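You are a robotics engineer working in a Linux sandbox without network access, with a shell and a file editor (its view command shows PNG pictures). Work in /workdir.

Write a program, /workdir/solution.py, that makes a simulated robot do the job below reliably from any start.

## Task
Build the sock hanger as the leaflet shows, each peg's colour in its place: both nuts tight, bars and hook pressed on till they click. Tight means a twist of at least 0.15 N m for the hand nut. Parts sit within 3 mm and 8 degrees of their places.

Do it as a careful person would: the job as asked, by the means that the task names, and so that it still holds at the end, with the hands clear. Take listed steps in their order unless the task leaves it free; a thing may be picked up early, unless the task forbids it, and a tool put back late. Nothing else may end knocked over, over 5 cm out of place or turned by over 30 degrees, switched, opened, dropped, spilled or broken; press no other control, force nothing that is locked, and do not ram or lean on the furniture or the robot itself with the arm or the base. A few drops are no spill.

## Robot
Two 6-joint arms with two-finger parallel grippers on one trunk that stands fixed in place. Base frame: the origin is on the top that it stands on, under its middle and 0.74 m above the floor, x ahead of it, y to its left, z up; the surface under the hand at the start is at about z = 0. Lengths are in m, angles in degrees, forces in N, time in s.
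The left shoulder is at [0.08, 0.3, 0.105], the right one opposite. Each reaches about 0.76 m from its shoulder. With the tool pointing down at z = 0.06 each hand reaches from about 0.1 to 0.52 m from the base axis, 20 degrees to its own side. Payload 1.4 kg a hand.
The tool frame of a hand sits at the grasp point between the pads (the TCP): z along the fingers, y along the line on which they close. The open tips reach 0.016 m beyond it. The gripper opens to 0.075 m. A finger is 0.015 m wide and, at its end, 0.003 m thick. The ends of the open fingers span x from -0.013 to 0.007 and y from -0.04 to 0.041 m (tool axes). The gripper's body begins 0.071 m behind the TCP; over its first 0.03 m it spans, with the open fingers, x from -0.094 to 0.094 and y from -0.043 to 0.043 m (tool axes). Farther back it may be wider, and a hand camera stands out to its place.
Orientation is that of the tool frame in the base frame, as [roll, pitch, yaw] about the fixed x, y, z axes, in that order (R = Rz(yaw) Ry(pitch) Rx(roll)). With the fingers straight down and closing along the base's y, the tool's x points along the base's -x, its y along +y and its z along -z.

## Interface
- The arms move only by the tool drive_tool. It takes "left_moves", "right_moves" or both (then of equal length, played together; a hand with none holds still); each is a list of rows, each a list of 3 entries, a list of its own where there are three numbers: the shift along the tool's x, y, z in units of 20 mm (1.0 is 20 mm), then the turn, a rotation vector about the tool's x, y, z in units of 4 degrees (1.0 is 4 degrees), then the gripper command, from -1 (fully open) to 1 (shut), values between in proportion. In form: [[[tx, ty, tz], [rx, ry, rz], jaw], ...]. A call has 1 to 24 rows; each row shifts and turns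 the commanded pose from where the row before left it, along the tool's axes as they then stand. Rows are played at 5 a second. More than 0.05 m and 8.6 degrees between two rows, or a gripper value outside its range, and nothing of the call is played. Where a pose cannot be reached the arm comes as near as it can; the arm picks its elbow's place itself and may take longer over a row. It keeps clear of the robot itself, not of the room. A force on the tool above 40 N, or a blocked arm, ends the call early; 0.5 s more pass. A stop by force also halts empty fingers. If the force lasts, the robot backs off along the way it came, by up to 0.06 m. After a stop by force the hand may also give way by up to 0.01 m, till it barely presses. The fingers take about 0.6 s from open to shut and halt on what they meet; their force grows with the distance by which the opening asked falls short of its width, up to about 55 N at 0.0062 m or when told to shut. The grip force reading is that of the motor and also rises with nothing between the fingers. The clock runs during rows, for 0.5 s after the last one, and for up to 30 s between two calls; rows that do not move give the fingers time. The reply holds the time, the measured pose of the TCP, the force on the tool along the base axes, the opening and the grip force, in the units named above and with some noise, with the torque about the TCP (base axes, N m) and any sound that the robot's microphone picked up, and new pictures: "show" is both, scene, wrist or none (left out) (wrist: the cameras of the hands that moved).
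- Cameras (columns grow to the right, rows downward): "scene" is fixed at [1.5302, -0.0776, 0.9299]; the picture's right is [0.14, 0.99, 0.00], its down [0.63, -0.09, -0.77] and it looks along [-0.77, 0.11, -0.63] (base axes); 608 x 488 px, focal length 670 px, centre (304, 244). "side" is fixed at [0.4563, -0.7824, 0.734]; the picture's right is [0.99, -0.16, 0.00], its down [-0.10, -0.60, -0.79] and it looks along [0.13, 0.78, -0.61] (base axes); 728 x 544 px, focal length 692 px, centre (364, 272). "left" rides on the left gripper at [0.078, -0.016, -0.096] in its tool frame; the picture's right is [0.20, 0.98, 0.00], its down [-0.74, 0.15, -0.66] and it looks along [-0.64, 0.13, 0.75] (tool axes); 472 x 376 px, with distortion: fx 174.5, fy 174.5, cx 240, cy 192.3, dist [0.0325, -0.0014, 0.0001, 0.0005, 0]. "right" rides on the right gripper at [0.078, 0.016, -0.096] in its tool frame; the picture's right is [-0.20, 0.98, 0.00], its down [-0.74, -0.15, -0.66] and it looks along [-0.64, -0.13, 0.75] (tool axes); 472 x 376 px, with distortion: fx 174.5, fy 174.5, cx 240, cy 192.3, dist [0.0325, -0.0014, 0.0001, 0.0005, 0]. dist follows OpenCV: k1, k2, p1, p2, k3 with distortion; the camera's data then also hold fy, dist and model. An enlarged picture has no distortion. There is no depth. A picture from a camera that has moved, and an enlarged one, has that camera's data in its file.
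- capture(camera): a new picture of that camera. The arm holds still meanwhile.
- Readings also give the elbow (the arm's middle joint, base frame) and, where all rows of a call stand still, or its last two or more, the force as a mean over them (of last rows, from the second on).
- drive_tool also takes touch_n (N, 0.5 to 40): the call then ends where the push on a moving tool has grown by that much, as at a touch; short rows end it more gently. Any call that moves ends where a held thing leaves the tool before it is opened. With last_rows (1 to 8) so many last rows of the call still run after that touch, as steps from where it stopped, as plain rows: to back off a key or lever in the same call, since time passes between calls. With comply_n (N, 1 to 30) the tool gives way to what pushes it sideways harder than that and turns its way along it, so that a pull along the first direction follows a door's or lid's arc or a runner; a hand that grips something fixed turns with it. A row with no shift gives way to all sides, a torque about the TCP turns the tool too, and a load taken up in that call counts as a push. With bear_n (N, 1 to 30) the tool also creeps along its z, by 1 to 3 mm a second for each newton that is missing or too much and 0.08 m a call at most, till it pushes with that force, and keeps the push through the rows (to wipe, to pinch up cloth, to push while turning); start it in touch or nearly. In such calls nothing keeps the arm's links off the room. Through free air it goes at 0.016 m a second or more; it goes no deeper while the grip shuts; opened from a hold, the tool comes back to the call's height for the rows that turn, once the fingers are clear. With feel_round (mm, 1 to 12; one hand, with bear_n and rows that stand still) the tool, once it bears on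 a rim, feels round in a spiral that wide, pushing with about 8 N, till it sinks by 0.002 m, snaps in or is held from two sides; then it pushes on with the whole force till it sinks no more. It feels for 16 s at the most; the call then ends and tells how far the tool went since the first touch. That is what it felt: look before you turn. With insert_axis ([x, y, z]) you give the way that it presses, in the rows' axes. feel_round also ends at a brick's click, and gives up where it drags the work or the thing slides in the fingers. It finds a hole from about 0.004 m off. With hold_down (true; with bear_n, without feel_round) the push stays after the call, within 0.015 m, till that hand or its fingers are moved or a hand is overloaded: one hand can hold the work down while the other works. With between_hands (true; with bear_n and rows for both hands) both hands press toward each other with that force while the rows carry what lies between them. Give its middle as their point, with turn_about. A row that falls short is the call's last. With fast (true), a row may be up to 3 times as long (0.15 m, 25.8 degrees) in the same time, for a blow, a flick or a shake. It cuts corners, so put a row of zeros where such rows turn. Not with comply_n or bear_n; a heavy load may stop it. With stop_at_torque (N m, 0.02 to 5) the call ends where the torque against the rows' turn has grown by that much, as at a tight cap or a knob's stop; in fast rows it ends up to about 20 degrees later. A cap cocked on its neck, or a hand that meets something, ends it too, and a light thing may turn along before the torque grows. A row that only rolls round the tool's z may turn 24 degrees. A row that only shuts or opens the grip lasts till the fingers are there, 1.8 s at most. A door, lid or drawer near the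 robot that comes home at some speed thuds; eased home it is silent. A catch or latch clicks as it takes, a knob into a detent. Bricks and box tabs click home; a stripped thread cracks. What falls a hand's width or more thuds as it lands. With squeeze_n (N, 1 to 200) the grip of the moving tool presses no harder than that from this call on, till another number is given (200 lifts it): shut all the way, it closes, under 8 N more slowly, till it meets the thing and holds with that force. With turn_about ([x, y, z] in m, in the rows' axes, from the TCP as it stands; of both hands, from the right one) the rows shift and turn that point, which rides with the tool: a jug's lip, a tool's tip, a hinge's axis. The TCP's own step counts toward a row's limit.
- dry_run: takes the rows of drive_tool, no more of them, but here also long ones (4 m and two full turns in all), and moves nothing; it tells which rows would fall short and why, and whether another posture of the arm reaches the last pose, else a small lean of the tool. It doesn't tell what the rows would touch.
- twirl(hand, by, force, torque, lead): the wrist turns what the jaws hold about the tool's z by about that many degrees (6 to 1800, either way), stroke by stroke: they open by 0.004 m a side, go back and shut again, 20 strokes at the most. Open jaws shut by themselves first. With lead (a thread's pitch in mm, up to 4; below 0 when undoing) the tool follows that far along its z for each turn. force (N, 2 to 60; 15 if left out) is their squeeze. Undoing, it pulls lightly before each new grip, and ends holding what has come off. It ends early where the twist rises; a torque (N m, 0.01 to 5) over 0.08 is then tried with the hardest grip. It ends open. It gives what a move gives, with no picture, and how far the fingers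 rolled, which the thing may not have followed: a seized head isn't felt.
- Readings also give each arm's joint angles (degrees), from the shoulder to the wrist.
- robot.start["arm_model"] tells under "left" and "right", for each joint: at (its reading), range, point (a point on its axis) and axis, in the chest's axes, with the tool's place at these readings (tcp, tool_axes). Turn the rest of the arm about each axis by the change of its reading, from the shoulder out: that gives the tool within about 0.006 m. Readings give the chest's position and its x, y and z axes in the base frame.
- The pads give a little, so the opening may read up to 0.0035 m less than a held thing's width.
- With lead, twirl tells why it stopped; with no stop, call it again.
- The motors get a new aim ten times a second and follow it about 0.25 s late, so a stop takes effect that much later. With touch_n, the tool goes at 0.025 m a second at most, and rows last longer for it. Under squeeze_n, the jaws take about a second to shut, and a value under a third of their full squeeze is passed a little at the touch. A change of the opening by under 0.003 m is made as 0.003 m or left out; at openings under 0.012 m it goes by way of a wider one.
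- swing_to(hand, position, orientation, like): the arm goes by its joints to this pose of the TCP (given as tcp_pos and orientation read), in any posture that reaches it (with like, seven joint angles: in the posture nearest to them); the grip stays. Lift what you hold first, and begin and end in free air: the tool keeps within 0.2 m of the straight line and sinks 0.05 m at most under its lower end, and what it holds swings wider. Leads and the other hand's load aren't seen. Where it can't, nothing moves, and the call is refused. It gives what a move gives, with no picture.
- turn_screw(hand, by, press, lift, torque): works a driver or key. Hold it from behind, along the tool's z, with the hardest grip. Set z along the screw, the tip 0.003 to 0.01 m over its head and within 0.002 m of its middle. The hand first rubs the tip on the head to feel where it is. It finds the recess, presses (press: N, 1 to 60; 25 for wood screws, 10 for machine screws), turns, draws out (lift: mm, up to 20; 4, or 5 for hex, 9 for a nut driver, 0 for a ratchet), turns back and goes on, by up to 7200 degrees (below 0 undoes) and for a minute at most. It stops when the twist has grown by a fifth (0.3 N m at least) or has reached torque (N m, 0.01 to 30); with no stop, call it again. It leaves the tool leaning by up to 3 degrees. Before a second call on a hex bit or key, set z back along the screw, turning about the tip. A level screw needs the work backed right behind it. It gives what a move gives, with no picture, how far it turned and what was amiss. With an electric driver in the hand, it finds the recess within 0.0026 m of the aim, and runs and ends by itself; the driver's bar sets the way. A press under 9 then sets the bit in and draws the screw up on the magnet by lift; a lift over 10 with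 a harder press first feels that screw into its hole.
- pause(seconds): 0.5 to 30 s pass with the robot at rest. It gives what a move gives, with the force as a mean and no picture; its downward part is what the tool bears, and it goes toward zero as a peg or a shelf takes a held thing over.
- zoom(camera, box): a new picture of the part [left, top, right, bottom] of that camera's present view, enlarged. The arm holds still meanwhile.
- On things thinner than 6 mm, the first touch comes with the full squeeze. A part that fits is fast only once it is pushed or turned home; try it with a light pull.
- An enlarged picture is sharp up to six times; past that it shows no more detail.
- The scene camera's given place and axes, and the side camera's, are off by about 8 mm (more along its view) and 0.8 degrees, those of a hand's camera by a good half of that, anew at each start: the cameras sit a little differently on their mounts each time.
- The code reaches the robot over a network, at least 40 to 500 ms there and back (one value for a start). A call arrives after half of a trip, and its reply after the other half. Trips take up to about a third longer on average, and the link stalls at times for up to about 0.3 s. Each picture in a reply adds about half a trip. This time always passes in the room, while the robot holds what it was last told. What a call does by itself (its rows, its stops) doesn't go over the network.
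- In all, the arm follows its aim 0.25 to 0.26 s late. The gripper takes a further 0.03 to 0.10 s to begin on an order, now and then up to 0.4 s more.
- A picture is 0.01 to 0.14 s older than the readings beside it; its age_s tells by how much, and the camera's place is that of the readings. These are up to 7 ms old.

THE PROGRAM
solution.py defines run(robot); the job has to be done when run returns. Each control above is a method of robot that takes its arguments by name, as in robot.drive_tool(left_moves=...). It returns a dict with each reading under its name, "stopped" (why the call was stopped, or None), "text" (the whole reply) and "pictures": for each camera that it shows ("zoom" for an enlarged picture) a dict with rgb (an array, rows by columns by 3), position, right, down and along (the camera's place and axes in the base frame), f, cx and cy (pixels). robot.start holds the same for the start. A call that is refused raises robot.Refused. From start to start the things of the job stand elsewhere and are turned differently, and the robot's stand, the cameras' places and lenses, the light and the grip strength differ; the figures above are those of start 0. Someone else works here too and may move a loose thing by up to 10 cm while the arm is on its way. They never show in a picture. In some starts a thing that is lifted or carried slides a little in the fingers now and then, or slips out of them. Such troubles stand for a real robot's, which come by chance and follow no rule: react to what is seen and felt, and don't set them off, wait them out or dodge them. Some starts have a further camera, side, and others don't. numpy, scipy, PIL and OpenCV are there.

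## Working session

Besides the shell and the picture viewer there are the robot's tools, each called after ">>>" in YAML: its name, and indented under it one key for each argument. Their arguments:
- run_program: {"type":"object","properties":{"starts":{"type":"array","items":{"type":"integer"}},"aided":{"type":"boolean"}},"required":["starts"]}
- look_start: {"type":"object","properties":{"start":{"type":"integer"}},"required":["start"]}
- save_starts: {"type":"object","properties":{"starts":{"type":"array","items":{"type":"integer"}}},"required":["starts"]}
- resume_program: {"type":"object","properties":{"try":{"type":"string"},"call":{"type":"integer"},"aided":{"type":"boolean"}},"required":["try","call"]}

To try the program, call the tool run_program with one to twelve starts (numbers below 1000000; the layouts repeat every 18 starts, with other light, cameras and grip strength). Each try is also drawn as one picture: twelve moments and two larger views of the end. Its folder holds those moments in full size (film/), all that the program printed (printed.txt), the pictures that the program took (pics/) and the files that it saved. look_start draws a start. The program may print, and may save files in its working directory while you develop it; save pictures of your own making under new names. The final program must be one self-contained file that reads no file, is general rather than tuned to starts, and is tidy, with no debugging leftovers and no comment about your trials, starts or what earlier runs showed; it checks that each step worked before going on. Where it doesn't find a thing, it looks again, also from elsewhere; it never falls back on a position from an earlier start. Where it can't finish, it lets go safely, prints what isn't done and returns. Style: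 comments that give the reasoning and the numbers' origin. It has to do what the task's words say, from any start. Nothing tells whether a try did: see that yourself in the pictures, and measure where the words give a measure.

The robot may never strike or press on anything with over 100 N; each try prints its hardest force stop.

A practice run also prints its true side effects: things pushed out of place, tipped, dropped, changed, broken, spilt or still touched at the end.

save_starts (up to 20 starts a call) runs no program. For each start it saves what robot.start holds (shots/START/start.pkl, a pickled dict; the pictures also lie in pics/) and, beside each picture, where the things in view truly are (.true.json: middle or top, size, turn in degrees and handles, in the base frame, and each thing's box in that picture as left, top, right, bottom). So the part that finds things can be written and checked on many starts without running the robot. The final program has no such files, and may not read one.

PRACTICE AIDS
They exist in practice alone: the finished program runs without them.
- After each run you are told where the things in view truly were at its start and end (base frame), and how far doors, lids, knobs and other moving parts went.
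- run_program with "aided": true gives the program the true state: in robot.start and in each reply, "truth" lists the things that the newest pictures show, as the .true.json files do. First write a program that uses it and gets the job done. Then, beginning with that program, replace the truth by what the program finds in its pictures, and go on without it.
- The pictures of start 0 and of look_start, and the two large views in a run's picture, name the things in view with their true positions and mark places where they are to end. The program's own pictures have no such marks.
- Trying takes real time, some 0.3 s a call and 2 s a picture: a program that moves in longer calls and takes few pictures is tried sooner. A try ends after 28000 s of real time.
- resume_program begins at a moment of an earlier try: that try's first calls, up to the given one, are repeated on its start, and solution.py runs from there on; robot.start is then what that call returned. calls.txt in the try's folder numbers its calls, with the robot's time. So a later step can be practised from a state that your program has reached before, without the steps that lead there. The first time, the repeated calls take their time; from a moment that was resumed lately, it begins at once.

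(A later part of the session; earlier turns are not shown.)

```bash
cd /workdir; cat src/80_handling.py | head -420
```

```text
# ---------------------------------------------------------------- taking and placing

def opening_for(width):
    return max(width + 14 * MM, 0.02)


class Hold:
    """A way to hold a part, in the part's frame: the tool's pose once the jaws are shut (T), while they are
    open (reach) and, unless it comes from above, before it goes in (hover); and the part's width there."""

    def __init__(self, T, width, cost=0.0, reach=None, hover=None):
        self.T, self.width, self.cost, self.hover = T, width, cost, hover
        self.reach, self.opening = T if reach is None else reach, opening_for(width)


def fingertip(point, heading, tilt):
    """The tool's pose that has the fingers' lowest corner at this point (mm)."""
    return pose(pointing(heading * DEG, tilt * DEG), point * MM) @ shift(-6 * MM, 0, -TIP * MM)


def grasp(point, heading, tilt):
    """Steep fingers cover more of a part when their corner lies back a little, flat ones when it lies ahead."""
    return fingertip(point + rot_z(heading * DEG)[:, 0] * 0.2 * (tilt - 45), heading, tilt)


def places(x, y, z, turns=(0, 180)):
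    return [pose(rot_z(turn * DEG), np.array([x, y, z]) * MM) for turn in turns]


def holds(point, width, headings, cost=0.0, askew=(0,), tilts=range(11, 72, 3)):
    """Holds at a point of a part. Coming a little askew adds to the reach; the jaws then turn the part."""
    return [Hold(grasp(point, h, t), width * MM, cost + 0.03 * abs(t - 35) + 0.15 * abs(a), grasp(point, h + a, t))
            for h in headings for a in askew for t in tilts]


def leaflet_holds():
    """Holds on the board's top edge, with the fingers slanting along it."""
    out = []
    for tilt in range(56, 76, 3):
        for x in range(-40, 41, 10):
            T = pose(pointing(0, tilt * DEG), np.array([x, -BOARD / 2, LEAFLET_SLOPE - 12]) * MM)
            hover = shift(0, -0.003, 0.03) @ T @ pose(rot_y(-5 * DEG) @ rot_z(-12 * DEG))
            out.append(Hold(LEAFLET_BOARD @ T, BOARD * MM, 0.02 * abs(x) + 0.02 * tilt, hover=LEAFLET_BOARD @ hover))
            out[-1].opening = 0.045
    return out


def bar_holds():
    """Beside the hub, so that the fingers stay clear of the spine, or by an eye where the arm is too short
    for that. With flat fingers on an eye, the hand's camera looks along the bar and can't see the hub."""
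    out = []
    for side, (y, width, askew) in itertools.product((-1, 1), ((26, 12.9, 6), (37, 12.9, 6), (48, 12.9, 6), (85, 19.7, 18))):
        for tilts, cost in ((range(11, 51, 3), y / 60), (range(53, 72, 3), y / 60 + 1.5 * (y > BAR_EYE))):
            out += holds(np.array([0, side * y, 2]), width, [-side * 90], cost, range(-askew, askew + 1, 3), tilts)
    return out


def peg_holds():
    """The flatter the fingers, the more a pull on them bends the wrist. That can wedge a peg in its slot
    if it tips the peg across its width, where it has least play."""
    point, askew = np.array([0, 0, 2]), (0, -5, 5)
    narrow = holds(point, 13.7, (-90, 90), askew=askew)
    for hold in narrow:
        hold.cost += 0.6 * max(0.0, 121 - lean_of(hold.T) / DEG)
    return narrow + holds(point, 23.6, (0, 180), askew=askew, tilts=range(11, 81, 3))


def round_holds(floor, width, headings=range(0, 360, 10)):
    return holds(np.array([0, 0, floor]), width, headings)


HOLDS = {'bar': bar_holds(), 'post': round_holds(22, 15), 'nut': round_holds(8, 22), 'leaflet': leaflet_holds(),
         'hook': round_holds(4, 22, [h + turn for h in (0, 180) for turn in range(-30, 31, 10)]),
         **dict.fromkeys(COLOURS, peg_holds())}
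PRESS_HOLDS = {'bar': [Hold(grasp(np.array([0, 0, 5]), heading, tilt), 17 * MM, 0.12 * abs(tilt))
                       for heading in (-90, 90) for tilt in range(-12, 66, 3)], 'hook': HOLDS['hook']}

# Where a fallen part can be pinched: a point (mm), the line along which the jaws close, and the width there.
ALL_ROUND = turns(2, np.arange(0, 180, 10) * DEG)[:, :, 0]
PINCHES = {'nut': [((0, 0, 15), line, 22) for line in ALL_ROUND],
           'post': [((0, 0, 30), line, 15) for line in ALL_ROUND],
           'hook': [((0, 0, 12), line, 22) for line in ALL_ROUND],
           'bar': [((0, y, 7), line, width) for y in (-48, -26, 26, 48) for line, width in (((1, 0, 0), 12.9), (UP, BEAM))],
           **dict.fromkeys(COLOURS, [((0, 0, z), line, width) for z, thick, wide in ((10, 13.7, 23.6), (-13, 10.3, 17.3), (-42, 10.3, 13))
                                     for line, width in (((1, 0, 0), thick), ((0, 1, 0), wide))])}


def fallen_holds(part):
    """Holds from above on a part that lies anyhow, with the fingertips 2 mm off the ground."""
    up, out = part.world()[2, :3], []
    for (point, line, width), side in itertools.product(PINCHES[part.name], (-1, 1)):
        line = side * np.array(line)
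        top, slant = unit(up - (up @ line) * line), abs(up @ line)
        tips = cube((0, 0, TIP * MM), (6 * MM, opening_for(width * MM) / 2, 0))
        for tilt in range(-42, 67, 3) if slant < 0.4 else ():
            T = pose(np.c_[np.cross(line, top), line, top] @ pointing(0, tilt * DEG), np.array(point) * MM) @ shift(z=(6 - TIP) * MM)
            T[:3, 3] += top * max(0.0, part.shape.lowest(up) + 2 * MM - (apply(T, tips) @ up).min())
            out.append(Hold(T, width * MM, 6 * slant + 0.02 * abs(tilt - 15)))
    return out


NUT_OPENING = 0.034
APPROACH = 15 * MM
PROUD = {'bar': 7, 'nut': 10, 'hook': 9}  # mm; how far above its place a part may sit before it is driven home
FAIR_COST = dict.fromkeys(COLOURS, 12)  # a dearer way is compared with ways that change the grip


class Push:
    """An arm that pushes what it grips straight down, at a point, and turns it back if it sits askew."""

    SINKING = 8 * MM  # the foam tray mostly gives way by this much at about 3 N, and then is firm

    def __init__(self, arm, point, askew):
        self.arm, self.start, self.point = arm, shift(*point), apply(inv(arm.hand.T), point)
        self.tool, self.force, self.snapped = pose(rot_z(-askew)) @ inv(self.start) @ arm.hand.T, 0.0, False
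        self.most = arm.strength(arm.q, self.point)

    def sunk(self):
        return self.start[2, 3] - apply(self.arm.hand.T, self.point)[2]

    def to(self, force, rock=(0, 0, 0)):
        arm = self.arm
        sinking = np.clip(self.sunk(), 0, 2 * self.SINKING) if self.force > 3 < force else min(force / 4, 1) * self.SINKING
        self.force = min(force, self.most)
        arm.bear(self.force * UP, self.point)
        reply = arm.nudge(shift(z=-sinking) @ self.start @ pose(rot_exp(rock)) @ self.tool, free=False)
        self.snapped |= 'snap' in reply.get('heard', '')
        say('  push', arm.side, round(self.force, 1), (apply(arm.hand.T, self.point) - self.start[:3, 3]) @ KIT[:3, :3] * 1e3, rot_log((arm.hand.T @ inv(self.tool))[:3, :3]) @ KIT[:3, :3] / DEG, arm.force, (arm.aim - arm.q) / DEG if arm.aim is not None else None)
        if reply['stopped']:
            self.most = max(15, 0.93 * self.force)

    def home(self, fast):
        """The least twist on a push fit makes it bind, so the hand rocks round as the force grows."""
        for step in range(28):
            if not self.snapped and not fast:
                self.to(min(7 + 3 * step, 11 + step), rot_z(2.4 * step)[:, 0] * 2 * DEG)
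        while self.force > 4:
            self.to(max(4, self.force - 8))


class Station:
    """A pose of a part on a base frame, where it can be taken or left. It goes in straight down,
    first meets the base `entry` above that pose, and is let go `drop` above it."""

    def __init__(self, base, goal, entry=0.0, drop=0.0, cost=0.0, part=None):
        self.base, self.goal, self.entry, self.drop, self.cost, self.part = base, goal, entry, drop, cost, part
        self.rise = entry - drop + APPROACH

    def world(self):
        return self.base.world() @ shift(z=self.drop) @ self.goal


def upright(part):
    return lean_of(part.world()) < 35 * DEG


def station_of(part):
    """A peg hangs deep in its slot, and whatever is up on the spine may sit on a stud."""
    deep = PEG_LENGTH - 7 if part.name in COLOURS and upright(part) else 15 * (part.world()[2, 3] > 0.08 or part.name == 'leaflet')
    return Station(part.parent, part.T, deep * MM, part=part)


class Handling(Finder):
    def __init__(self, robot):
        super().__init__(robot)
        self.ends, self.fast = {}, set()  # where each part belongs, and which ones have been driven home

    # --- planning

    def strain(self, arm, tools):
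        """A cost for working at the first of some poses and passing the others, in batches. It grows near
        a joint's stop, and as the elbow straightens: under some 27 degrees the arm scatters and quivers."""
        joints = arm.joints(tools)
        margins = np.maximum(arm.kin.margin(joints), 1e-9)
        margin = np.minimum(margins[..., 0], margins.min(-1) + 4 * DEG)
        cost = (6 * DEG / margin) ** 2 + (38 * DEG / crook(joints).min(-1)) ** 4
        possible = margins > 1e-9
        for point in arm.extremes:
            possible &= tools[..., 2, :3] @ point + tools[..., 2, 3] > 0
        return np.where(possible.all(-1), cost, np.inf)

    def full_strain(self, arm, station, hold, moved=()):
        """The same for one hold at one station, with a cost for coming near things."""
        T = station.world()
        tool = T @ (hold.reach if station.part else hold.T)
        tools = np.array([tool, arm.hover(tool) if hold.hover is None else T @ hold.hover, shift(z=station.rise) @ tool])
        cost = self.strain(arm, tools)
        if cost == math.inf or (station.part and station.part.shape.gap(apply(hold.T, arm.skin(hold.width + 4 * MM))).min() < MM):
            return math.inf
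        ignore = ([station.part] if station.part else list(moved)) + self.other(arm).bodies()
        gap = self.gaps(arm, arm.joints(tools), hold.opening, ignore, reach=0.012).min()
        if gap <= 0 or self.gaps(arm, arm.joints(tools[:1]), hold.width, ignore, reach=MM).min() <= 0:
            return math.inf
        return cost + (4 * MM / gap) ** 2

    def plan(self, parts, ends, holds, relays=(), arms=None):
        """The cheapest way to bring one of the parts to one of the ends, with up to two changes of grip at
        the relays. Returns its cost and its first leg: arm, start, hold and end. Gaps take long to work out,
        so this is done only along the way that looks best so far."""
        stations = [station_of(part) for part in parts] + ends + list(relays)
        kinds = np.repeat([0, 1, 2], [len(parts), len(ends), len(relays)])
        grips = list(itertools.product(arms or self.arms, holds))
        Ts = np.array([station.world() for station in stations])[:, None]
        tools = np.where(kinds[:, None, None, None], Ts @ [hold.T for hold in holds], Ts @ [hold.reach for hold in holds])
        cost = np.hstack([self.strain(arm, tools[:, :, None]) + 0.1 for arm in arms or self.arms]).astype(np.float32)
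        # A peg that is held by its legs goes into nothing.
        cost[np.ix_([s.entry > 0 and not s.part for s in stations], [hold.T[2, 3] < 0 for _, hold in grips])] = np.inf
        of_station, of_grip = (np.array(costs, np.float32) for costs in ([s.cost for s in stations], [h.cost for _, h in grips]))
        sure = set()
        while len(sure) < 4000:
            to_go, legs = np.where(kinds == 1, of_station, np.inf), []
            for _ in range(3 if len(relays) else 1):
                leaving = cost + to_go[:, None]
                taking = cost + (leaving.min(0) + of_grip)
                legs.append((taking.min(1), taking.argmin(1), leaving.argmin(0)))
                to_go = np.where(kinds == 2, legs[-1][0] + of_station, np.inf)
            total, last, at = min((leg[0][i], count, i) for count, leg in enumerate(legs) for i in range(len(parts)))
            if total == math.inf:
                break
            way = []
            for _, grip, end in legs[last::-1]:
                way += [(at, grip[at]), (end[grip[at]], grip[at])]
                at = way[-1][0]
            if sure.issuperset(way):
                arm, hold = grips[way[0][1]]
                say('plan', parts[0].name, round(total, 1), len(sure), [(grips[g][0].side, (pose_step(self.tray.T, stations[i].world())[:3] * 1e3).round().tolist(), tilt(inv(KIT) @ stations[i].world() @ grips[g][1].T)[:2], round(crook(grips[g][0].joints(shift(z=stations[i].rise) @ stations[i].world() @ (grips[g][1].reach if stations[i].part else grips[g][1].T))) / DEG)) for i, g in way])
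                return total, arm, stations[way[0][0]], hold, stations[way[1][0]]
            for i, grip in set(way) - sure:
                cost[i, grip] = self.full_strain(grips[grip][0], stations[i], grips[grip][1], parts * (len(parts) == 1))
            sure.update(way)
        return (math.inf,)

    def spots(self, name, rot, cost=2.5):
        """Places on the mat, free and open from above, for a part with these axes, turned every way."""
        rest = pose(rot, -SHAPES[name].lowest(rot[2]) * UP)
        Ts = np.array([T @ rest for x in range(-340, 341, 40) for y in range(-100, 101, 40) for T in places(x, y, MAT_TOP, range(0, 360, 30))])
        outline = (SKINS[name] @ Ts[:, :3, :3].transpose(0, 2, 1) + Ts[:, None, :3, 3]) * (1, 1, 0)
        points = np.hstack([outline + 0.028 * UP, outline + 0.08 * UP])
        gap = np.min([thing.shape.gap(apply(inv(thing.world()) @ self.tray.T, points)).min(1)
                      for thing in self.things if thing.parent not in (arm.hand for arm in self.arms)], 0)
        return [Station(self.tray, T, cost=cost) for T in Ts[(gap > 0.015) & np.all(np.abs(outline[..., :2]) < (0.365, 0.122), (1, 2))]]

    def relays(self, name):
        """Free places where a part can be left upright for another grip: a rack's slot, or anywhere on the mat."""
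        if name not in COLOURS:
            return self.spots(name, np.eye(3))
        taken = [thing.T[:3, 3] for thing in self.things if thing.parent is self.tray and upright(thing)]
        return [Station(self.tray, seat @ turn, PEG_LENGTH * MM, 4 * MM, 6) for seat in SEATS[name] for turn in places(0, 0, 0)
                if np.linalg.norm(taken - seat[:3, 3], axis=1).min() > 0.02]

    def righting(self, part, ends):
        """A way to stand a fallen part up, perhaps after laying it where that is easier. Failing that,
        it is let go so far turned up that it topples onto its next face."""
        T = inv(self.tray.T) @ part.world()
        axis = unit(np.cross(T[:3, 2] + 0.01 * T[:3, 0], UP))
        toppling, lying = (rot_exp(axis * angle) @ T[:3, :3] for angle in (min(55 * DEG, lean_of(T)), lean_of(T) - 90 * DEG))
        ends = ends + self.relays(part.name) + self.spots(part.name, toppling, 40)
        holds = fallen_holds(part)
        return self.plan([part], ends, holds, self.spots(part.name, lying, 6)) if holds else (math.inf,)

    def way(self, parts, ends):
        name, way = parts[0].name, (math.inf,)
        standing = [part for part in parts if upright(part)]
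        if standing:
            way = self.plan(standing, ends, HOLDS[name])
            if way[0] > FAIR_COST.get(name, 8):
                way = self.plan(standing, ends, HOLDS[name], self.relays(name))
        for part in parts:
            if len(way) == 1:
                way = self.righting(part, ends)
        if len(way) == 1:
            raise Trouble(f'neither arm can take the {name} to its place')
        return way[1:]

    def easiest(self, arm, stations):
        """The station at which the load, as it now is in the hand, can be left with least strain."""
        hold = Hold(inv(arm.load.T), arm.width)
        rough = self.strain(arm, np.reshape([station.world() @ hold.T for station in stations], (-1, 1, 4, 4)))
        rough = np.argsort(rough + [station.cost for station in stations])[:100]
        merit, station = best_of([(-math.inf, None)] + [(-self.full_strain(arm, stations[i], hold) - stations[i].cost, stations[i]) for i in rough])
        if station is None:
            raise Trouble(f'there is no place to leave the {arm.load.name}')
        return station

    # --- taking

    def attach(self, arm, part, hold):
        """The pads centre the part and square it up; along their faces it stays as it lay."""
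        miss = pose_step(part.world() @ hold.reach, arm.hand.T) * (1, 0, 1, 0, 1, 0)
        part.T, part.parent, arm.load, arm.held = inv(step_pose(hold.T, miss)), arm.hand, part, arm.width

    def detach(self, arm, parent):
        part, arm.load = arm.load, None
        part.T, part.parent = inv(parent.world()) @ part.world(), parent
        arm.bear()

    def carrying(self, arm, T):
        """The tool's pose that has the load at T."""
        return T @ inv(arm.load.T)

    def grip(self, arm, part, hold, squeeze=200):
        self.travel(arm, arm.hover(part.world() @ hold.reach), hold.opening)
        region = cube((part.world() @ hold.T)[:3, 3], 0.06)
        loose = part if part.parent is self.tray else self.spine
        level = lean_of(part.T) < 0.5 * DEG
        loose.cov = spine_doubt() if loose is not part else spread((2, 2, 0.5), (0.3, 0.3, 1.5)) if level else spread(2, 3)
        if not self.keep(self.look(arm, region, [loose], None if level or loose is not part else part), part):
            raise Trouble(f'the {part.name} is not where it was')
        T = part.world() @ hold.reach
        arm.slide(arm.raised(T, 5 * MM))
        self.keep(self.look(arm, region, attempts=2))
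        arm.settle(T)
        say('  grip', (arm.hand.T - T)[:3, 3] @ KIT[:3, :3] * 1e3)
        arm.set_jaws(0, squeeze)
        if not -4.2 * MM < arm.width - hold.width < 3 * MM:  # the pads give by up to 3.5 mm
            raise Trouble(f'the jaws did not close on the {part.name}')

    def take(self, arm, start, hold):
        """A peg can wedge in its slot and take the tray along. So it is drawn out in a grip so light that it
        can turn between the pads, and by stages; if the hand stays behind, it is let down again."""
        part, stages = start.part, (0.018, 0.036) if start.entry > 0.03 else ()
        self.grip(arm, part, hold, 8 if stages else 200)
        self.attach(arm, part, hold)
        T = arm.hand.T
        for height in stages:
            arm.slide(shift(z=height) @ T)
            say('  lift', height, (arm.hand.T - T)[:3, 3] @ KIT[:3, :3] * 1e3, pose_step(T, arm.hand.T)[3:] / DEG, arm.force)
            if np.linalg.norm(pose_step(T, arm.hand.T)[3:]) > 4 * DEG:
                arm.slide(T, 0.3, free=False)
                self.detach(arm, start.base)
                raise Trouble(f'the {part.name} sticks in its slot')
        arm.slide(shift(z=start.rise) @ T if start.entry else arm.raised(T, start.rise))
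        if stages:
            arm.set_jaws(0, 200)

    # --- placing

    def watch(self, arm, base, point, doubt=1.0, cameras=1, pressed=False):
        """Finds the load in the hand, and the hand against what is to take it."""
        part, holders = arm.load, base.chain()[:-2]
        base.cov = spread(0.2, (0.1, 0.1, 0.25))
        self.spine.cov = spine_doubt(part) + pressed * spread((0, 0, 1.4), (1, 0.25, 0))
        self.tray.cov = spread((0.2, 0.2, 1.4), 0.05)
        axes = block_diag(part.T[:3, :3], part.T[:3, :3])
        slid = axes.T @ spread((5, 0.5, 5), (1, 9, 1)) @ axes  # it can slide and turn along the pads
        for part.cov, attempts in ((spread(doubt, doubt), 1), (slid + spread(1, 1), 2 if pressed else 4)):
            fit = self.look(arm, cube(point, 0.045), [part] + (holders or [self.tray] * pressed), part, cameras, pressed, attempts)
            if fit.agrees() and fit.shows(part, 0.6):
                return fit
            fit.undo()
        raise Trouble(f'the {part.name} is not seen in the hand')

    def eased(self, arm, T):
        """The tool's pose that has the load at T. A peg's tip has so much play that the peg may lean
        about it, if that eases the arm."""
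        if arm.load.name not in COLOURS:
            return self.carrying(arm, T)
        tip, axis = shift(z=-PEG_LENGTH * MM), arm.load.T[1, :3]
        leans = np.array([0, -1, 1, -2, 2, -3, 3, -4, 4, -5, 5, -6, 6])
        tools = np.array([self.carrying(arm, T @ tip @ pose(rot_exp(axis * lean * DEG)) @ inv(tip)) for lean in leans])
        return tools[np.argmin(self.strain(arm, tools[:, None]) + (leans / (1.5 + abs(axis[0]))) ** 2)]

    def enter(self, arm, end):
        """Lowers the load a little way into its place. Each move scatters by about as much as the
        parts have play, so it may take some tries. The arm is so soft that a miss does no harm,
        and a look shows by how much it missed."""
        part, base, aside, mark = arm.load, end.base, np.zeros(2), np.zeros(2)
        tip = -PEG_LENGTH * MM * UP * (part.name in COLOURS)
        mouth = apply(base.world() @ end.goal, 0.5 * end.entry * UP)

        def over(height):
            """The load keeps the lean that it needs at 7 mm and above."""
            T = self.eased(arm, base.world() @ shift(*aside + mark, end.entry + max(height, 7 * MM)) @ end.goal)
            return shift(*base.world()[:3, 2] * min(height - 7 * MM, 0)) @ T

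        def stands():
            return apply(inv(base.world()) @ part.world(), tip) - apply(end.goal, tip) - end.entry * UP

        def peck(cameras):
            """Where the load is seen to get. The joints trail by about as much as it is to go in, so the aim is
            lowered till the hand has come down, and again if the load is seen to stick in the very mouth."""
            for depth in (7, 11, 15):
                arm.nudge(over(-depth * MM), free=False)
                if stands()[2] < -3.5 * MM or depth == 15:
                    say('  read', stands() * 1e3)
                    fit = self.watch(arm, base, mouth, cameras=cameras, pressed=True)
                    seen = stands()
                    say('  peck', depth, 'seen', seen * 1e3, pose_step(base.world() @ end.goal, part.world())[3:] / DEG, 'base', pose_step(fit.priors[-1], fit.free[-1].T) * MMD)
                    fit.undo()
                    if not -3.5 * MM < seen[2] < -0.7 * MM:
                        break
            return seen

        self.travel(arm, over(APPROACH))
        self.keep(self.watch(arm, base, mouth, 2.5))
        if end.entry == 0:
            return arm.slide(over(-MM), 0.3, free=False)
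        for attempt in range(18):
            # A view can be off by 2 mm, so later tries use all cameras, and their mark spirals outward.
            cameras, mark = 1 + (attempt > 0), 0.65 * MM * math.sqrt(max(attempt - 2, 0)) * rot_z(2.4 * attempt)[:2, 0]
            arm.nudge(over(7 * MM))
            if attempt % 4 == 1 or attempt == 0 or part.name in COLOURS:
                self.keep(self.watch(arm, base, mouth, cameras=cameras))
            say('  over', stands() * 1e3, 'aside', aside * 1e3, 'roll', round(rot_log(self.spine.T[:3, :3])[0] / DEG, 1), 'crook', round(crook(arm.q) / DEG))
            seen = peck(cameras)
            if seen[2] < -3 * MM:
                break
            aside -= np.clip(seen[:2] - mark, -3 * MM, 3 * MM) * max(0.6 - 0.1 * attempt, 0.3)
        else:
            raise Trouble(f'the {part.name} did not go in')
        rest = seen[2] + end.entry - end.drop
        if rest > 10 * MM:
            T = self.carrying(arm, end.world())
            arm.slide(T if arm.kin.margin(arm.joints(T)) > 0 else self.eased(arm, end.world()), 0.3, free=False)
        elif rest > MM:
            arm.nudge(shift(z=-rest) @ arm.hand.T, free=False)
        say('  down', pose_step(base.world() @ end.goal, part.world()) * MMD, arm.force)
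```

```bash
cd /workdir; sed -n 420,600p src/80_handling.py; cat src/85_job.py
```

```text
    def leave(self, arm, end):
        part = arm.load
        self.enter(arm, end)
        self.detach(arm, end.base)
        part.T = end.goal.copy()
        self.back_off(arm, opening_for(arm.held + 2 * MM))
        self.check(arm, part)

    def back_off(self, arm, opening):
        arm.bear()
        arm.set_jaws(max(opening, arm.width))
        with contextlib.suppress(Trouble):
            arm.slide(arm.hover(arm.hand.T))

    def check(self, arm, part):
        """Looks whether a part that was just let go sits about where it is thought to."""
        loose = [self.spine] if self.spine in part.chain() else []
        part.cov = spread((1, 1, 4), 1.5) if loose else standing(1.5, 2) if lean_of(part.T) < DEG else spread(2, 4)
        self.spine.cov = spine_doubt(part)
        fit = self.look(arm, cube(apply(part.world(), part.shape.middle), 0.06), [part] + loose, part)
        say(part.name, pose_step(fit.priors[-1 - len(loose)], part.T) * MMD, 'spine', pose_step(shift(z=.088), self.spine.T) * MMD)
        if not self.keep(fit, part):
            raise Trouble(f'the {part.name} is not where it was left')

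    def sits(self, part, end):
        """Whether a part is at an end: nuts and push fits stay up on their mates till they are driven home."""
        miss = pose_step(end.base.world() @ end.goal, part.world())
        if part.name == 'nut':
            miss[3:] = lean_of(inv(end.base.world()) @ part.world()), 0, 0
        slack = 3 * MM if end.entry else 8 * MM
        return np.hypot(*miss[:2]) < slack and -4 * MM < miss[2] < PROUD.get(part.name, 3) * MM and np.linalg.norm(miss[3:]) < 8 * DEG

    # --- mishaps

    def put_down(self, arm):
        """Lowers whatever the hand holds till it touches, and lets go."""
        if arm.load is not None:
            T = arm.load.world()
            with contextlib.suppress(Trouble):
                arm.slide(shift(z=-T[2, 3] - arm.load.shape.lowest(T[2, :3])) @ arm.hand.T, 0.3, free=False, touch_n=6)
        if arm.load is not None:
            self.detach(arm, ROOM)
        self.back_off(arm, opening_for(arm.held + 0.01))

    def unload(self, arm, stations=()):
        """Draws the load clear of things and leaves it where it can be taken anew, if need be just as it hangs.
        Returns whether it was then seen there."""
        part = arm.load
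        try:
            for _ in range(5):
                if self.gaps(arm, arm.joints()[None], arm.width, load=part).min() < 6 * MM:
                    arm.slide(arm.raised(arm.hand.T, 0.015), 0.3)
            self.leave(arm, self.easiest(arm, list(stations) + self.relays(part.name)))
            return True
        except Trouble as trouble:
            print(trouble)
            say('TROUBLE2', trouble)
        with contextlib.suppress(Trouble):
            if arm.load is not None:
                spot = self.easiest(arm, self.spots(part.name, part.world()[:3, :3]))
                self.travel(arm, self.carrying(arm, shift(z=APPROACH) @ spot.world()))
        self.put_down(arm)
        return False

    def relocate(self, part):
        """Finds a part anew; it may be in its place, or part of the way in."""
        seats = [(end.base, shift(z=height * MM) @ end.goal) for end in self.ends[part] for height in range(PROUD.get(part.name, 1))]
        self.refind(part, seats + [(part.parent, part.T)])

    def bring(self, parts, ends):
        """Brings one of the parts to one of the ends, whatever goes wrong on the way, and returns it."""
        for _ in range(14):
            for part, end in itertools.product(parts, ends):
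                if self.sits(part, end):
                    part.T, part.parent, self.ends[part] = inv(end.base.world()) @ part.world(), end.base, ends
                    return part
            arm, start, hold, end = self.way(parts, ends)
            part = start.part
            parts, self.ends[part] = [part], ends
            try:
                self.rest(self.other(arm))
                self.take(arm, start, hold)
                self.leave(arm, end)
            except Trouble as trouble:
                print(trouble)
                say('TROUBLE', trouble)
                hold.cost += 2  # so that the same mishap isn't met again and again
                if arm.load is None:
                    self.back_off(arm, hold.opening)
                    self.relocate(part)
                elif not self.unload(arm, [Station(start.base, start.goal)] * (start.entry == 0 and lean_of(start.goal) < DEG)):
                    self.relocate(part)
        raise Trouble(f'the {parts[0].name} did not get to its place')

    def restore(self, part):
        """Makes sure that a part which was brought to its place is still there."""
        self.relocate(part)
        self.bring([part], self.ends[part])

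    # --- pressing

    def press_hold(self, arm, part, urge):
        """A hold in which the arm is at ease and, the more so the greater the urge, strong."""
        def merit(hold):
            strain = self.full_strain(arm, Station(part.parent, part.T, -APPROACH, part=part), hold)
            if strain == math.inf:
                return -strain
            return urge * arm.strength(arm.joints(part.world() @ hold.T), inv(hold.T)[:3, 3]) - strain - hold.cost

        best, hold = best_of([(merit(hold), hold) for hold in PRESS_HOLDS[part.name]])
        if best == -math.inf:
            raise Trouble(f'the {arm.side} arm can\'t get at the {part.name} to press it')
        say('press', arm.side, part.name, tilt(hold.T)[:2], round(best, 1), arm.strength(arm.joints(part.world() @ hold.T), inv(hold.T)[:3, 3]), round(crook(arm.joints(part.world() @ hold.T)) / DEG))
        return hold

    def press(self, team, urge):
        """Each arm of a team pushes its part home till it snaps; meanwhile the other one bears down
        a little as a counterweight."""
        pushes, holds = {}, {arm: self.press_hold(arm, part, urge) for arm, part in team.items()}
        for arm in self.arms:
            if arm not in team:
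                self.rest(arm)
        try:
            for arm, part in team.items():
                self.grip(arm, part, holds[arm])
                pushes[part] = Push(arm, apply(part.world(), 0.005 * UP), wrap(yaw_of(part.T), math.pi))
            for force in (1.5, 4):
                for push in pushes.values():
                    push.to(force)
            for part, push in pushes.items():
                push.home(part in self.fast)
            for force in (1.5, 0):
                for push in pushes.values():
                    push.to(force)
        finally:
            self.fast |= {part for part, push in pushes.items() if push.snapped}
            for arm in team:
                arm.bear()
                arm.set_jaws(holds[arm].opening)
            for arm in team:
                self.back_off(arm, holds[arm].opening)

    # --- turning

    def stroke(self, arm, nut, stud):
        """The longest clockwise stroke round a nut, as tool poses about the foot of its stud.
        The wrist can't stand upright this far out, so the slanting hand has to swing round the stud."""
        headings = math.degrees(math.atan2(*(stud - arm.kin.base)[1::-1])) + np.arange(90, -91, -3)
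        best = []
        for tilt in range(35, 61, 5):
            tools = np.array([grasp(np.array([0, 0, PLATE + 11]), heading, tilt) for heading in headings])
            joints = arm.joints(shift(*stud) @ tools)
            free = (arm.kin.margin(joints) > 5 * DEG) & (crook(joints) > 28 * DEG)
            if free.any():
                free[free] = self.gaps(arm, joints[free], NUT_OPENING, [nut] + self.other(arm).bodies(), reach=0.012).min(1) > 4 * MM
            for run in np.split(np.arange(len(tools)), np.nonzero(np.diff(free))[0] + 1):
                if free[run[0]] and len(run) > len(best) + 1:
                    best = tools[run]
        return best

    def turn(self, arm, tools, squeeze, pace, **options):
        """One stroke: grips, turns, opens and swings back. Returns how far it turned, and whether the twist stopped it."""
        arm.settle(tools[0], 2.5 * MM, 3)
        arm.set_jaws(0, squeeze)
        if abs(arm.width - 0.0205) > 2.5 * MM:
            arm.set_jaws(NUT_OPENING)
            raise Trouble('the jaws did not close on the nut')
        start = arm.hand.T
        arm.bear(1.2 * UP)  # else the scatter in height could lift the light hanger off its cradle
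        reply = arm.follow(arm.joints(tools), pace, free=False, **options)
        turned = -yaw_of(arm.hand.T @ inv(start))
        say('  turn', squeeze, round(turned / DEG), arm.width, arm.torque, reply['stopped'], [k for k in reply if k.startswith('stop')])
        arm.bear()
        arm.set_jaws(NUT_OPENING)
        arm.follow(arm.joints(tools[:max(2, round(turned / (3 * DEG)) + 1)][::-1]), 1.25)
        return turned, 'the torque grew' in str(reply['stopped'])


# ---------------------------------------------------------------- the job

def stations(base, goals, entry=0, drops=(0,)):
    """Ends for a part. Letting it go higher up (mm), to slide down the rest, is a last resort."""
    return [Station(base, goal, entry * MM, drop * MM, drop / 7) for goal in goals for drop in drops]


ANY_TURN = range(0, 360, 20)


class Job(Handling):
    leaflet = leaflet_home = None

    # --- the leaflet

    def see_leaflet(self, arm, doubt):
        leaflet = self.leaflet
        leaflet.cov = doubt
        region = cube(apply(leaflet.world(), leaflet.shape.middle), (0.23, 0.23, 0.16))
        if arm.load is None:
            fit = self.fit([(camera, region) for camera in self.fixed + [arm.camera]], [leaflet], self.things)
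        else:
            fit = Fit([self.snap(camera, region) for camera in self.fixed], [leaflet], self.scene(), [leaflet]).solve()
        say('leaflet', pose_step(KIT, leaflet.world()) * MMD)
        return self.keep(fit, leaflet, 0.55)

    def carry_leaflet(self, arm, hold, goal):
        leaflet = self.leaflet
        self.travel(arm, leaflet.T @ hold.hover, hold.opening)
        if not self.see_leaflet(arm, standing(5, 1)):
            raise Trouble('the leaflet is not where it was')
        start = leaflet.T
        arm.slide(start @ hold.reach)
        arm.settle(start @ hold.reach, tries=2)
        arm.set_jaws(0, 200)
        self.attach(arm, leaflet, hold)
        arm.bear(-2.75 * UP, apply(leaflet.T, (0, -0.085, 0.08)))  # its weight, at its centre of mass
        arm.slide(self.carrying(arm, shift(z=0.03) @ start), 0.3, free=False)
        self.see_leaflet(arm, spread(8, 3)) or self.see_leaflet(arm, spread(20, 8))
        self.travel(arm, shift(z=0.06) @ goal @ hold.T, pace=0.6, room=0.025, lean=18 * DEG)
        self.see_leaflet(arm, spread(8, 3)) or self.see_leaflet(arm, spread(20, 8))
        arm.slide(self.carrying(arm, shift(z=0.02) @ goal), 0.3)
        arm.slide(self.carrying(arm, shift(z=-0.002) @ goal), 0.2, free=False)
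        arm.bear()
        arm.nudge(self.carrying(arm, goal), free=False)
        self.detach(arm, ROOM)
        arm.set_jaws(hold.opening)
        leaflet.T = goal.copy()
        arm.slide(goal @ hold.hover)
        if not self.see_leaflet(arm, standing(6, 2)):
            raise Trouble('the leaflet is not where it was left')
        return start

    def move_leaflet(self, goals):
        """Returns where the leaflet stood."""
        arm, first = self.arms[0], self.leaflet.T
        ends = [Station(ROOM, goal, 0.045, cost=2 * rank) for rank, goal in enumerate(goals)]
        self.rest(self.other(arm))
        for attempt in range(4):
            way = self.plan([self.leaflet], ends, HOLDS['leaflet'], arms=[arm])
            if len(way) == 1:
                break
            try:
                self.carry_leaflet(arm, way[3], way[4].goal)
            except Trouble as trouble:
                print(trouble)
                say('TROUBLE', trouble)
                self.put_down(arm)
                self.things.remove(self.leaflet)
                T = self.find_leaflet()
                self.leaflet = self.add('leaflet', self.leaflet.T if T is None else T)
            miss = pose_step(way[4].goal, self.leaflet.T)
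            if np.linalg.norm(miss[:2]) < 0.02 and abs(miss[5]) < 6 * DEG:
                return first
        raise Trouble('the leaflet could not be moved')

    # --- the steps

    def read_leaflet(self):
        for camera in self.fixed:
            self.colours = self.read_colours(camera)
            if self.colours:
                return
        raise Trouble('the leaflet can\'t be read')

    def park_leaflet(self):
        """The leaflet stands between the right arm and the tray, so it waits beside the left arm."""
        self.leaflet_home = self.move_leaflet([pose(rot_z(a * DEG), apply(self.arms[0].base(), (x, y, 0)) * (1, 1, 0)) @ shift(y=0.085) for a, x, y in ((11, 0.152, 0.568), (15, 0.15, 0.575))])

    def return_leaflet(self):
        """If it stood very askew, at the end of the arm's reach, it is set back a little straighter."""
        straighter = pose(rot_z(-0.5 * yaw_of(inv(self.tray.T) @ self.leaflet_home)))
        self.move_leaflet([self.leaflet_home, self.leaflet_home @ shift(y=-0.09) @ straighter @ shift(y=0.09)])
        self.leaflet_home = None

    def set_out_nuts(self):
        """Once the bars are on, an arm gets at a nut only in the gap between the inner bars, on its own side."""
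        nuts = self.named('nut', self.tray)
        for x, y in ((20, 100), (0, -100)):
            nut = min(nuts, key=lambda nut: np.hypot(*(nut.T[:2, 3] / MM - (x, y))))
            nuts.remove(nut)
            if np.hypot(*(nut.T[:2, 3] / MM - (x, y))) > 15:
                self.bring([nut], stations(self.tray, places(x, y, MAT_TOP, ANY_TURN)))

    def put_bars(self):
        clues = []
        for x in (-0.02, 0.2):
            clues += self.hand_clues(self.arms[1:], apply(self.tray.T, (x, 0, 0.05)), 0.13, clues)
        self.bars = [self.bring(self.named('bar', self.tray), stations(self.spine, places(x, 0, 0), TENON_HEIGHT, [3]))
                     for x in (-TENONS[1], -TENONS[0], TENONS[0], TENONS[1])]

    def press_home(self, team):
        for attempt in range(4):
            try:
                self.press(team, 0.5 * (1 + attempt))
                self.refit_tray()
                for arm, part in team.items():
                    part.T[2, 3] = self.ends[part][0].goal[2, 3] if part in self.fast else part.T[2, 3]
                    part.T[:3, :3] = rot_z(round(yaw_of(part.T) / math.pi) * math.pi)
                    self.check(arm, part)
            except Trouble as trouble:
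                print(trouble)
                say('TROUBLE', trouble)
                for part in set(team.values()) - self.fast:
                    self.restore(part)
            if self.fast.issuperset(team.values()):
                return
        raise Trouble('no click was heard')

    def press_bars(self):
        """The spine would tip in its cradle if an outer bar were pressed alone."""
        left, right = self.arms
        for team in ({right: self.bars[3], left: self.bars[0]}, {right: self.bars[2]}, {right: self.bars[1]}):
            self.press_home(team)

    def put_post(self):
        self.bring(self.named('post', self.tray), stations(self.spine, places(0, 0, 0), STUD_HEIGHT, [1]))

    def tighten(self, nut):
        """Runs a nut down in a light grip, counting the turns, and then twists it in a hard one till the
        wrist feels twice the twist that is asked for. The pads hold about 0.01 N m for each newton."""
        def stud():
            return shift(*apply(self.spine.world(), (math.copysign(STUD * MM, nut.T[0, 3]), 0, 0)))

        stroke, arm = max(((self.stroke(arm, nut, stud()[:3, 3]), arm) for arm in self.arms), key=lambda pair: len(pair[0]))
        if len(stroke) < 8:
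            raise Trouble('neither arm can turn the nut')
        to_go, stops, squeeze = (nut.T[2, 3] / MM - PLATE - 0.3) * 2 * math.pi, '', 40  # the pitch is 1 mm
        self.rest(self.other(arm))
        self.travel(arm, arm.hover(stud() @ stroke[0]), NUT_OPENING)
        try:
            for count in range(int(10 * 360 / (3 * len(stroke)))):
                if count % 5 == 0 or stops:
                    nut.cov, self.spine.cov = spread((0.3, 0.3, 1), 0.3), spine_doubt()
                    self.keep(self.look(arm, cube(nut.world()[:3, 3], 0.06), [nut, self.spine]))
                    say('nut', nut.T[:3, 3] * 1e3, round(to_go / DEG))
                if to_go > 0:
                    turned, _ = self.turn(arm, stud() @ stroke, 15, 1.25)
                else:
                    turned, stopped = self.turn(arm, stud() @ stroke, squeeze, 0.8, stop_at_torque=0.3)
                    stops += 'x' if stopped else '-'
                    squeeze += 5 * (to_go < -200 * DEG and not stopped)
                    if stops.endswith('xx') or stops.count('x') == 3:
                        return self.fast.add(nut)
                to_go -= turned
                nut.T[2, 3] = max(PLATE * MM, nut.T[2, 3] - turned / (2 * math.pi) * MM)
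        finally:
            self.back_off(arm, NUT_OPENING)
            self.refit_tray()

    def put_nut(self, side):
        ends = stations(self.spine, places(side * STUD, 0, PLATE, ANY_TURN), STUD_HEIGHT - PLATE, [10])
        nut = self.bring(self.named('nut', self.tray), ends)
        for attempt in range(3):
            try:
                self.tighten(nut)
            except Trouble as trouble:
                print(trouble)
                say('TROUBLE', trouble)
                self.restore(nut)
            if nut in self.fast:
                return
        raise Trouble('the nut did not get tight')

    def put_pegs(self, group):
        for x, y in EYES[group]:
            base, goals = self.spine, places(x, 0, 0)
            if y:
                base = min(self.bars, key=lambda bar: abs(bar.T[0, 3] - x * MM))
                goals = places(0, y * np.sign(base.T[0, 0]), BEAM)
            self.bring(self.named(self.colours[group], self.tray), stations(base, goals, PEG_LENGTH, (4, 11, 18, 25)))

    def put_hook(self):
        ends = stations(self.spine, places(0, 0, COLUMN_TOP, [0]), POST_TOP - COLUMN_TOP, [5])
        self.press_home({self.arms[0]: self.bring(self.named('hook', self.tray), ends)})

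    def finish(self):
        for arm in self.arms:
            self.rest(arm)

    def give_up(self):
        """Leaves things as tidy as they can be left."""
        for arm in self.arms:
            with contextlib.suppress(Trouble):
                if arm.load is not None:
                    (self.put_down if arm.load is self.leaflet else self.unload)(arm)
        with contextlib.suppress(Trouble):
            if self.leaflet_home is not None:
                self.return_leaflet()
        with contextlib.suppress(Trouble):
            self.finish()

    def steps(self):
        """The leaflet goes back before the hook goes on, as the hook would stand in its way."""
        return [('finding the things', self.survey),
                ('reading the leaflet', self.read_leaflet),
                ('moving the leaflet aside', self.park_leaflet),
                ('setting out the nuts', self.set_out_nuts),
                ('setting the bars on the spine', self.put_bars),
                ('pressing the bars home', self.press_bars),
                ('setting the post on the studs', self.put_post),
                ('the first nut', lambda: self.put_nut(1)),
                ('the second nut', lambda: self.put_nut(-1)),
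                ('the outer bars\' pegs', lambda: self.put_pegs(0)),
                ('the inner bars\' pegs', lambda: self.put_pegs(1)),
                ('the spine\'s pegs', lambda: self.put_pegs(2)),
                ('putting the leaflet back', self.return_leaflet),
                ('the hook', self.put_hook),
                ('drawing the hands back', self.finish)]


def run(robot):
    job = Job(robot)
    steps = job.steps()
    try:
        while steps:
            steps[0][1]()
            steps.pop(0)
        print('The hanger is built.')
    except Trouble as trouble:
        print(f'Stopped, as {trouble}. Not done:', ', '.join(what for what, _ in steps))
        job.give_up()
```

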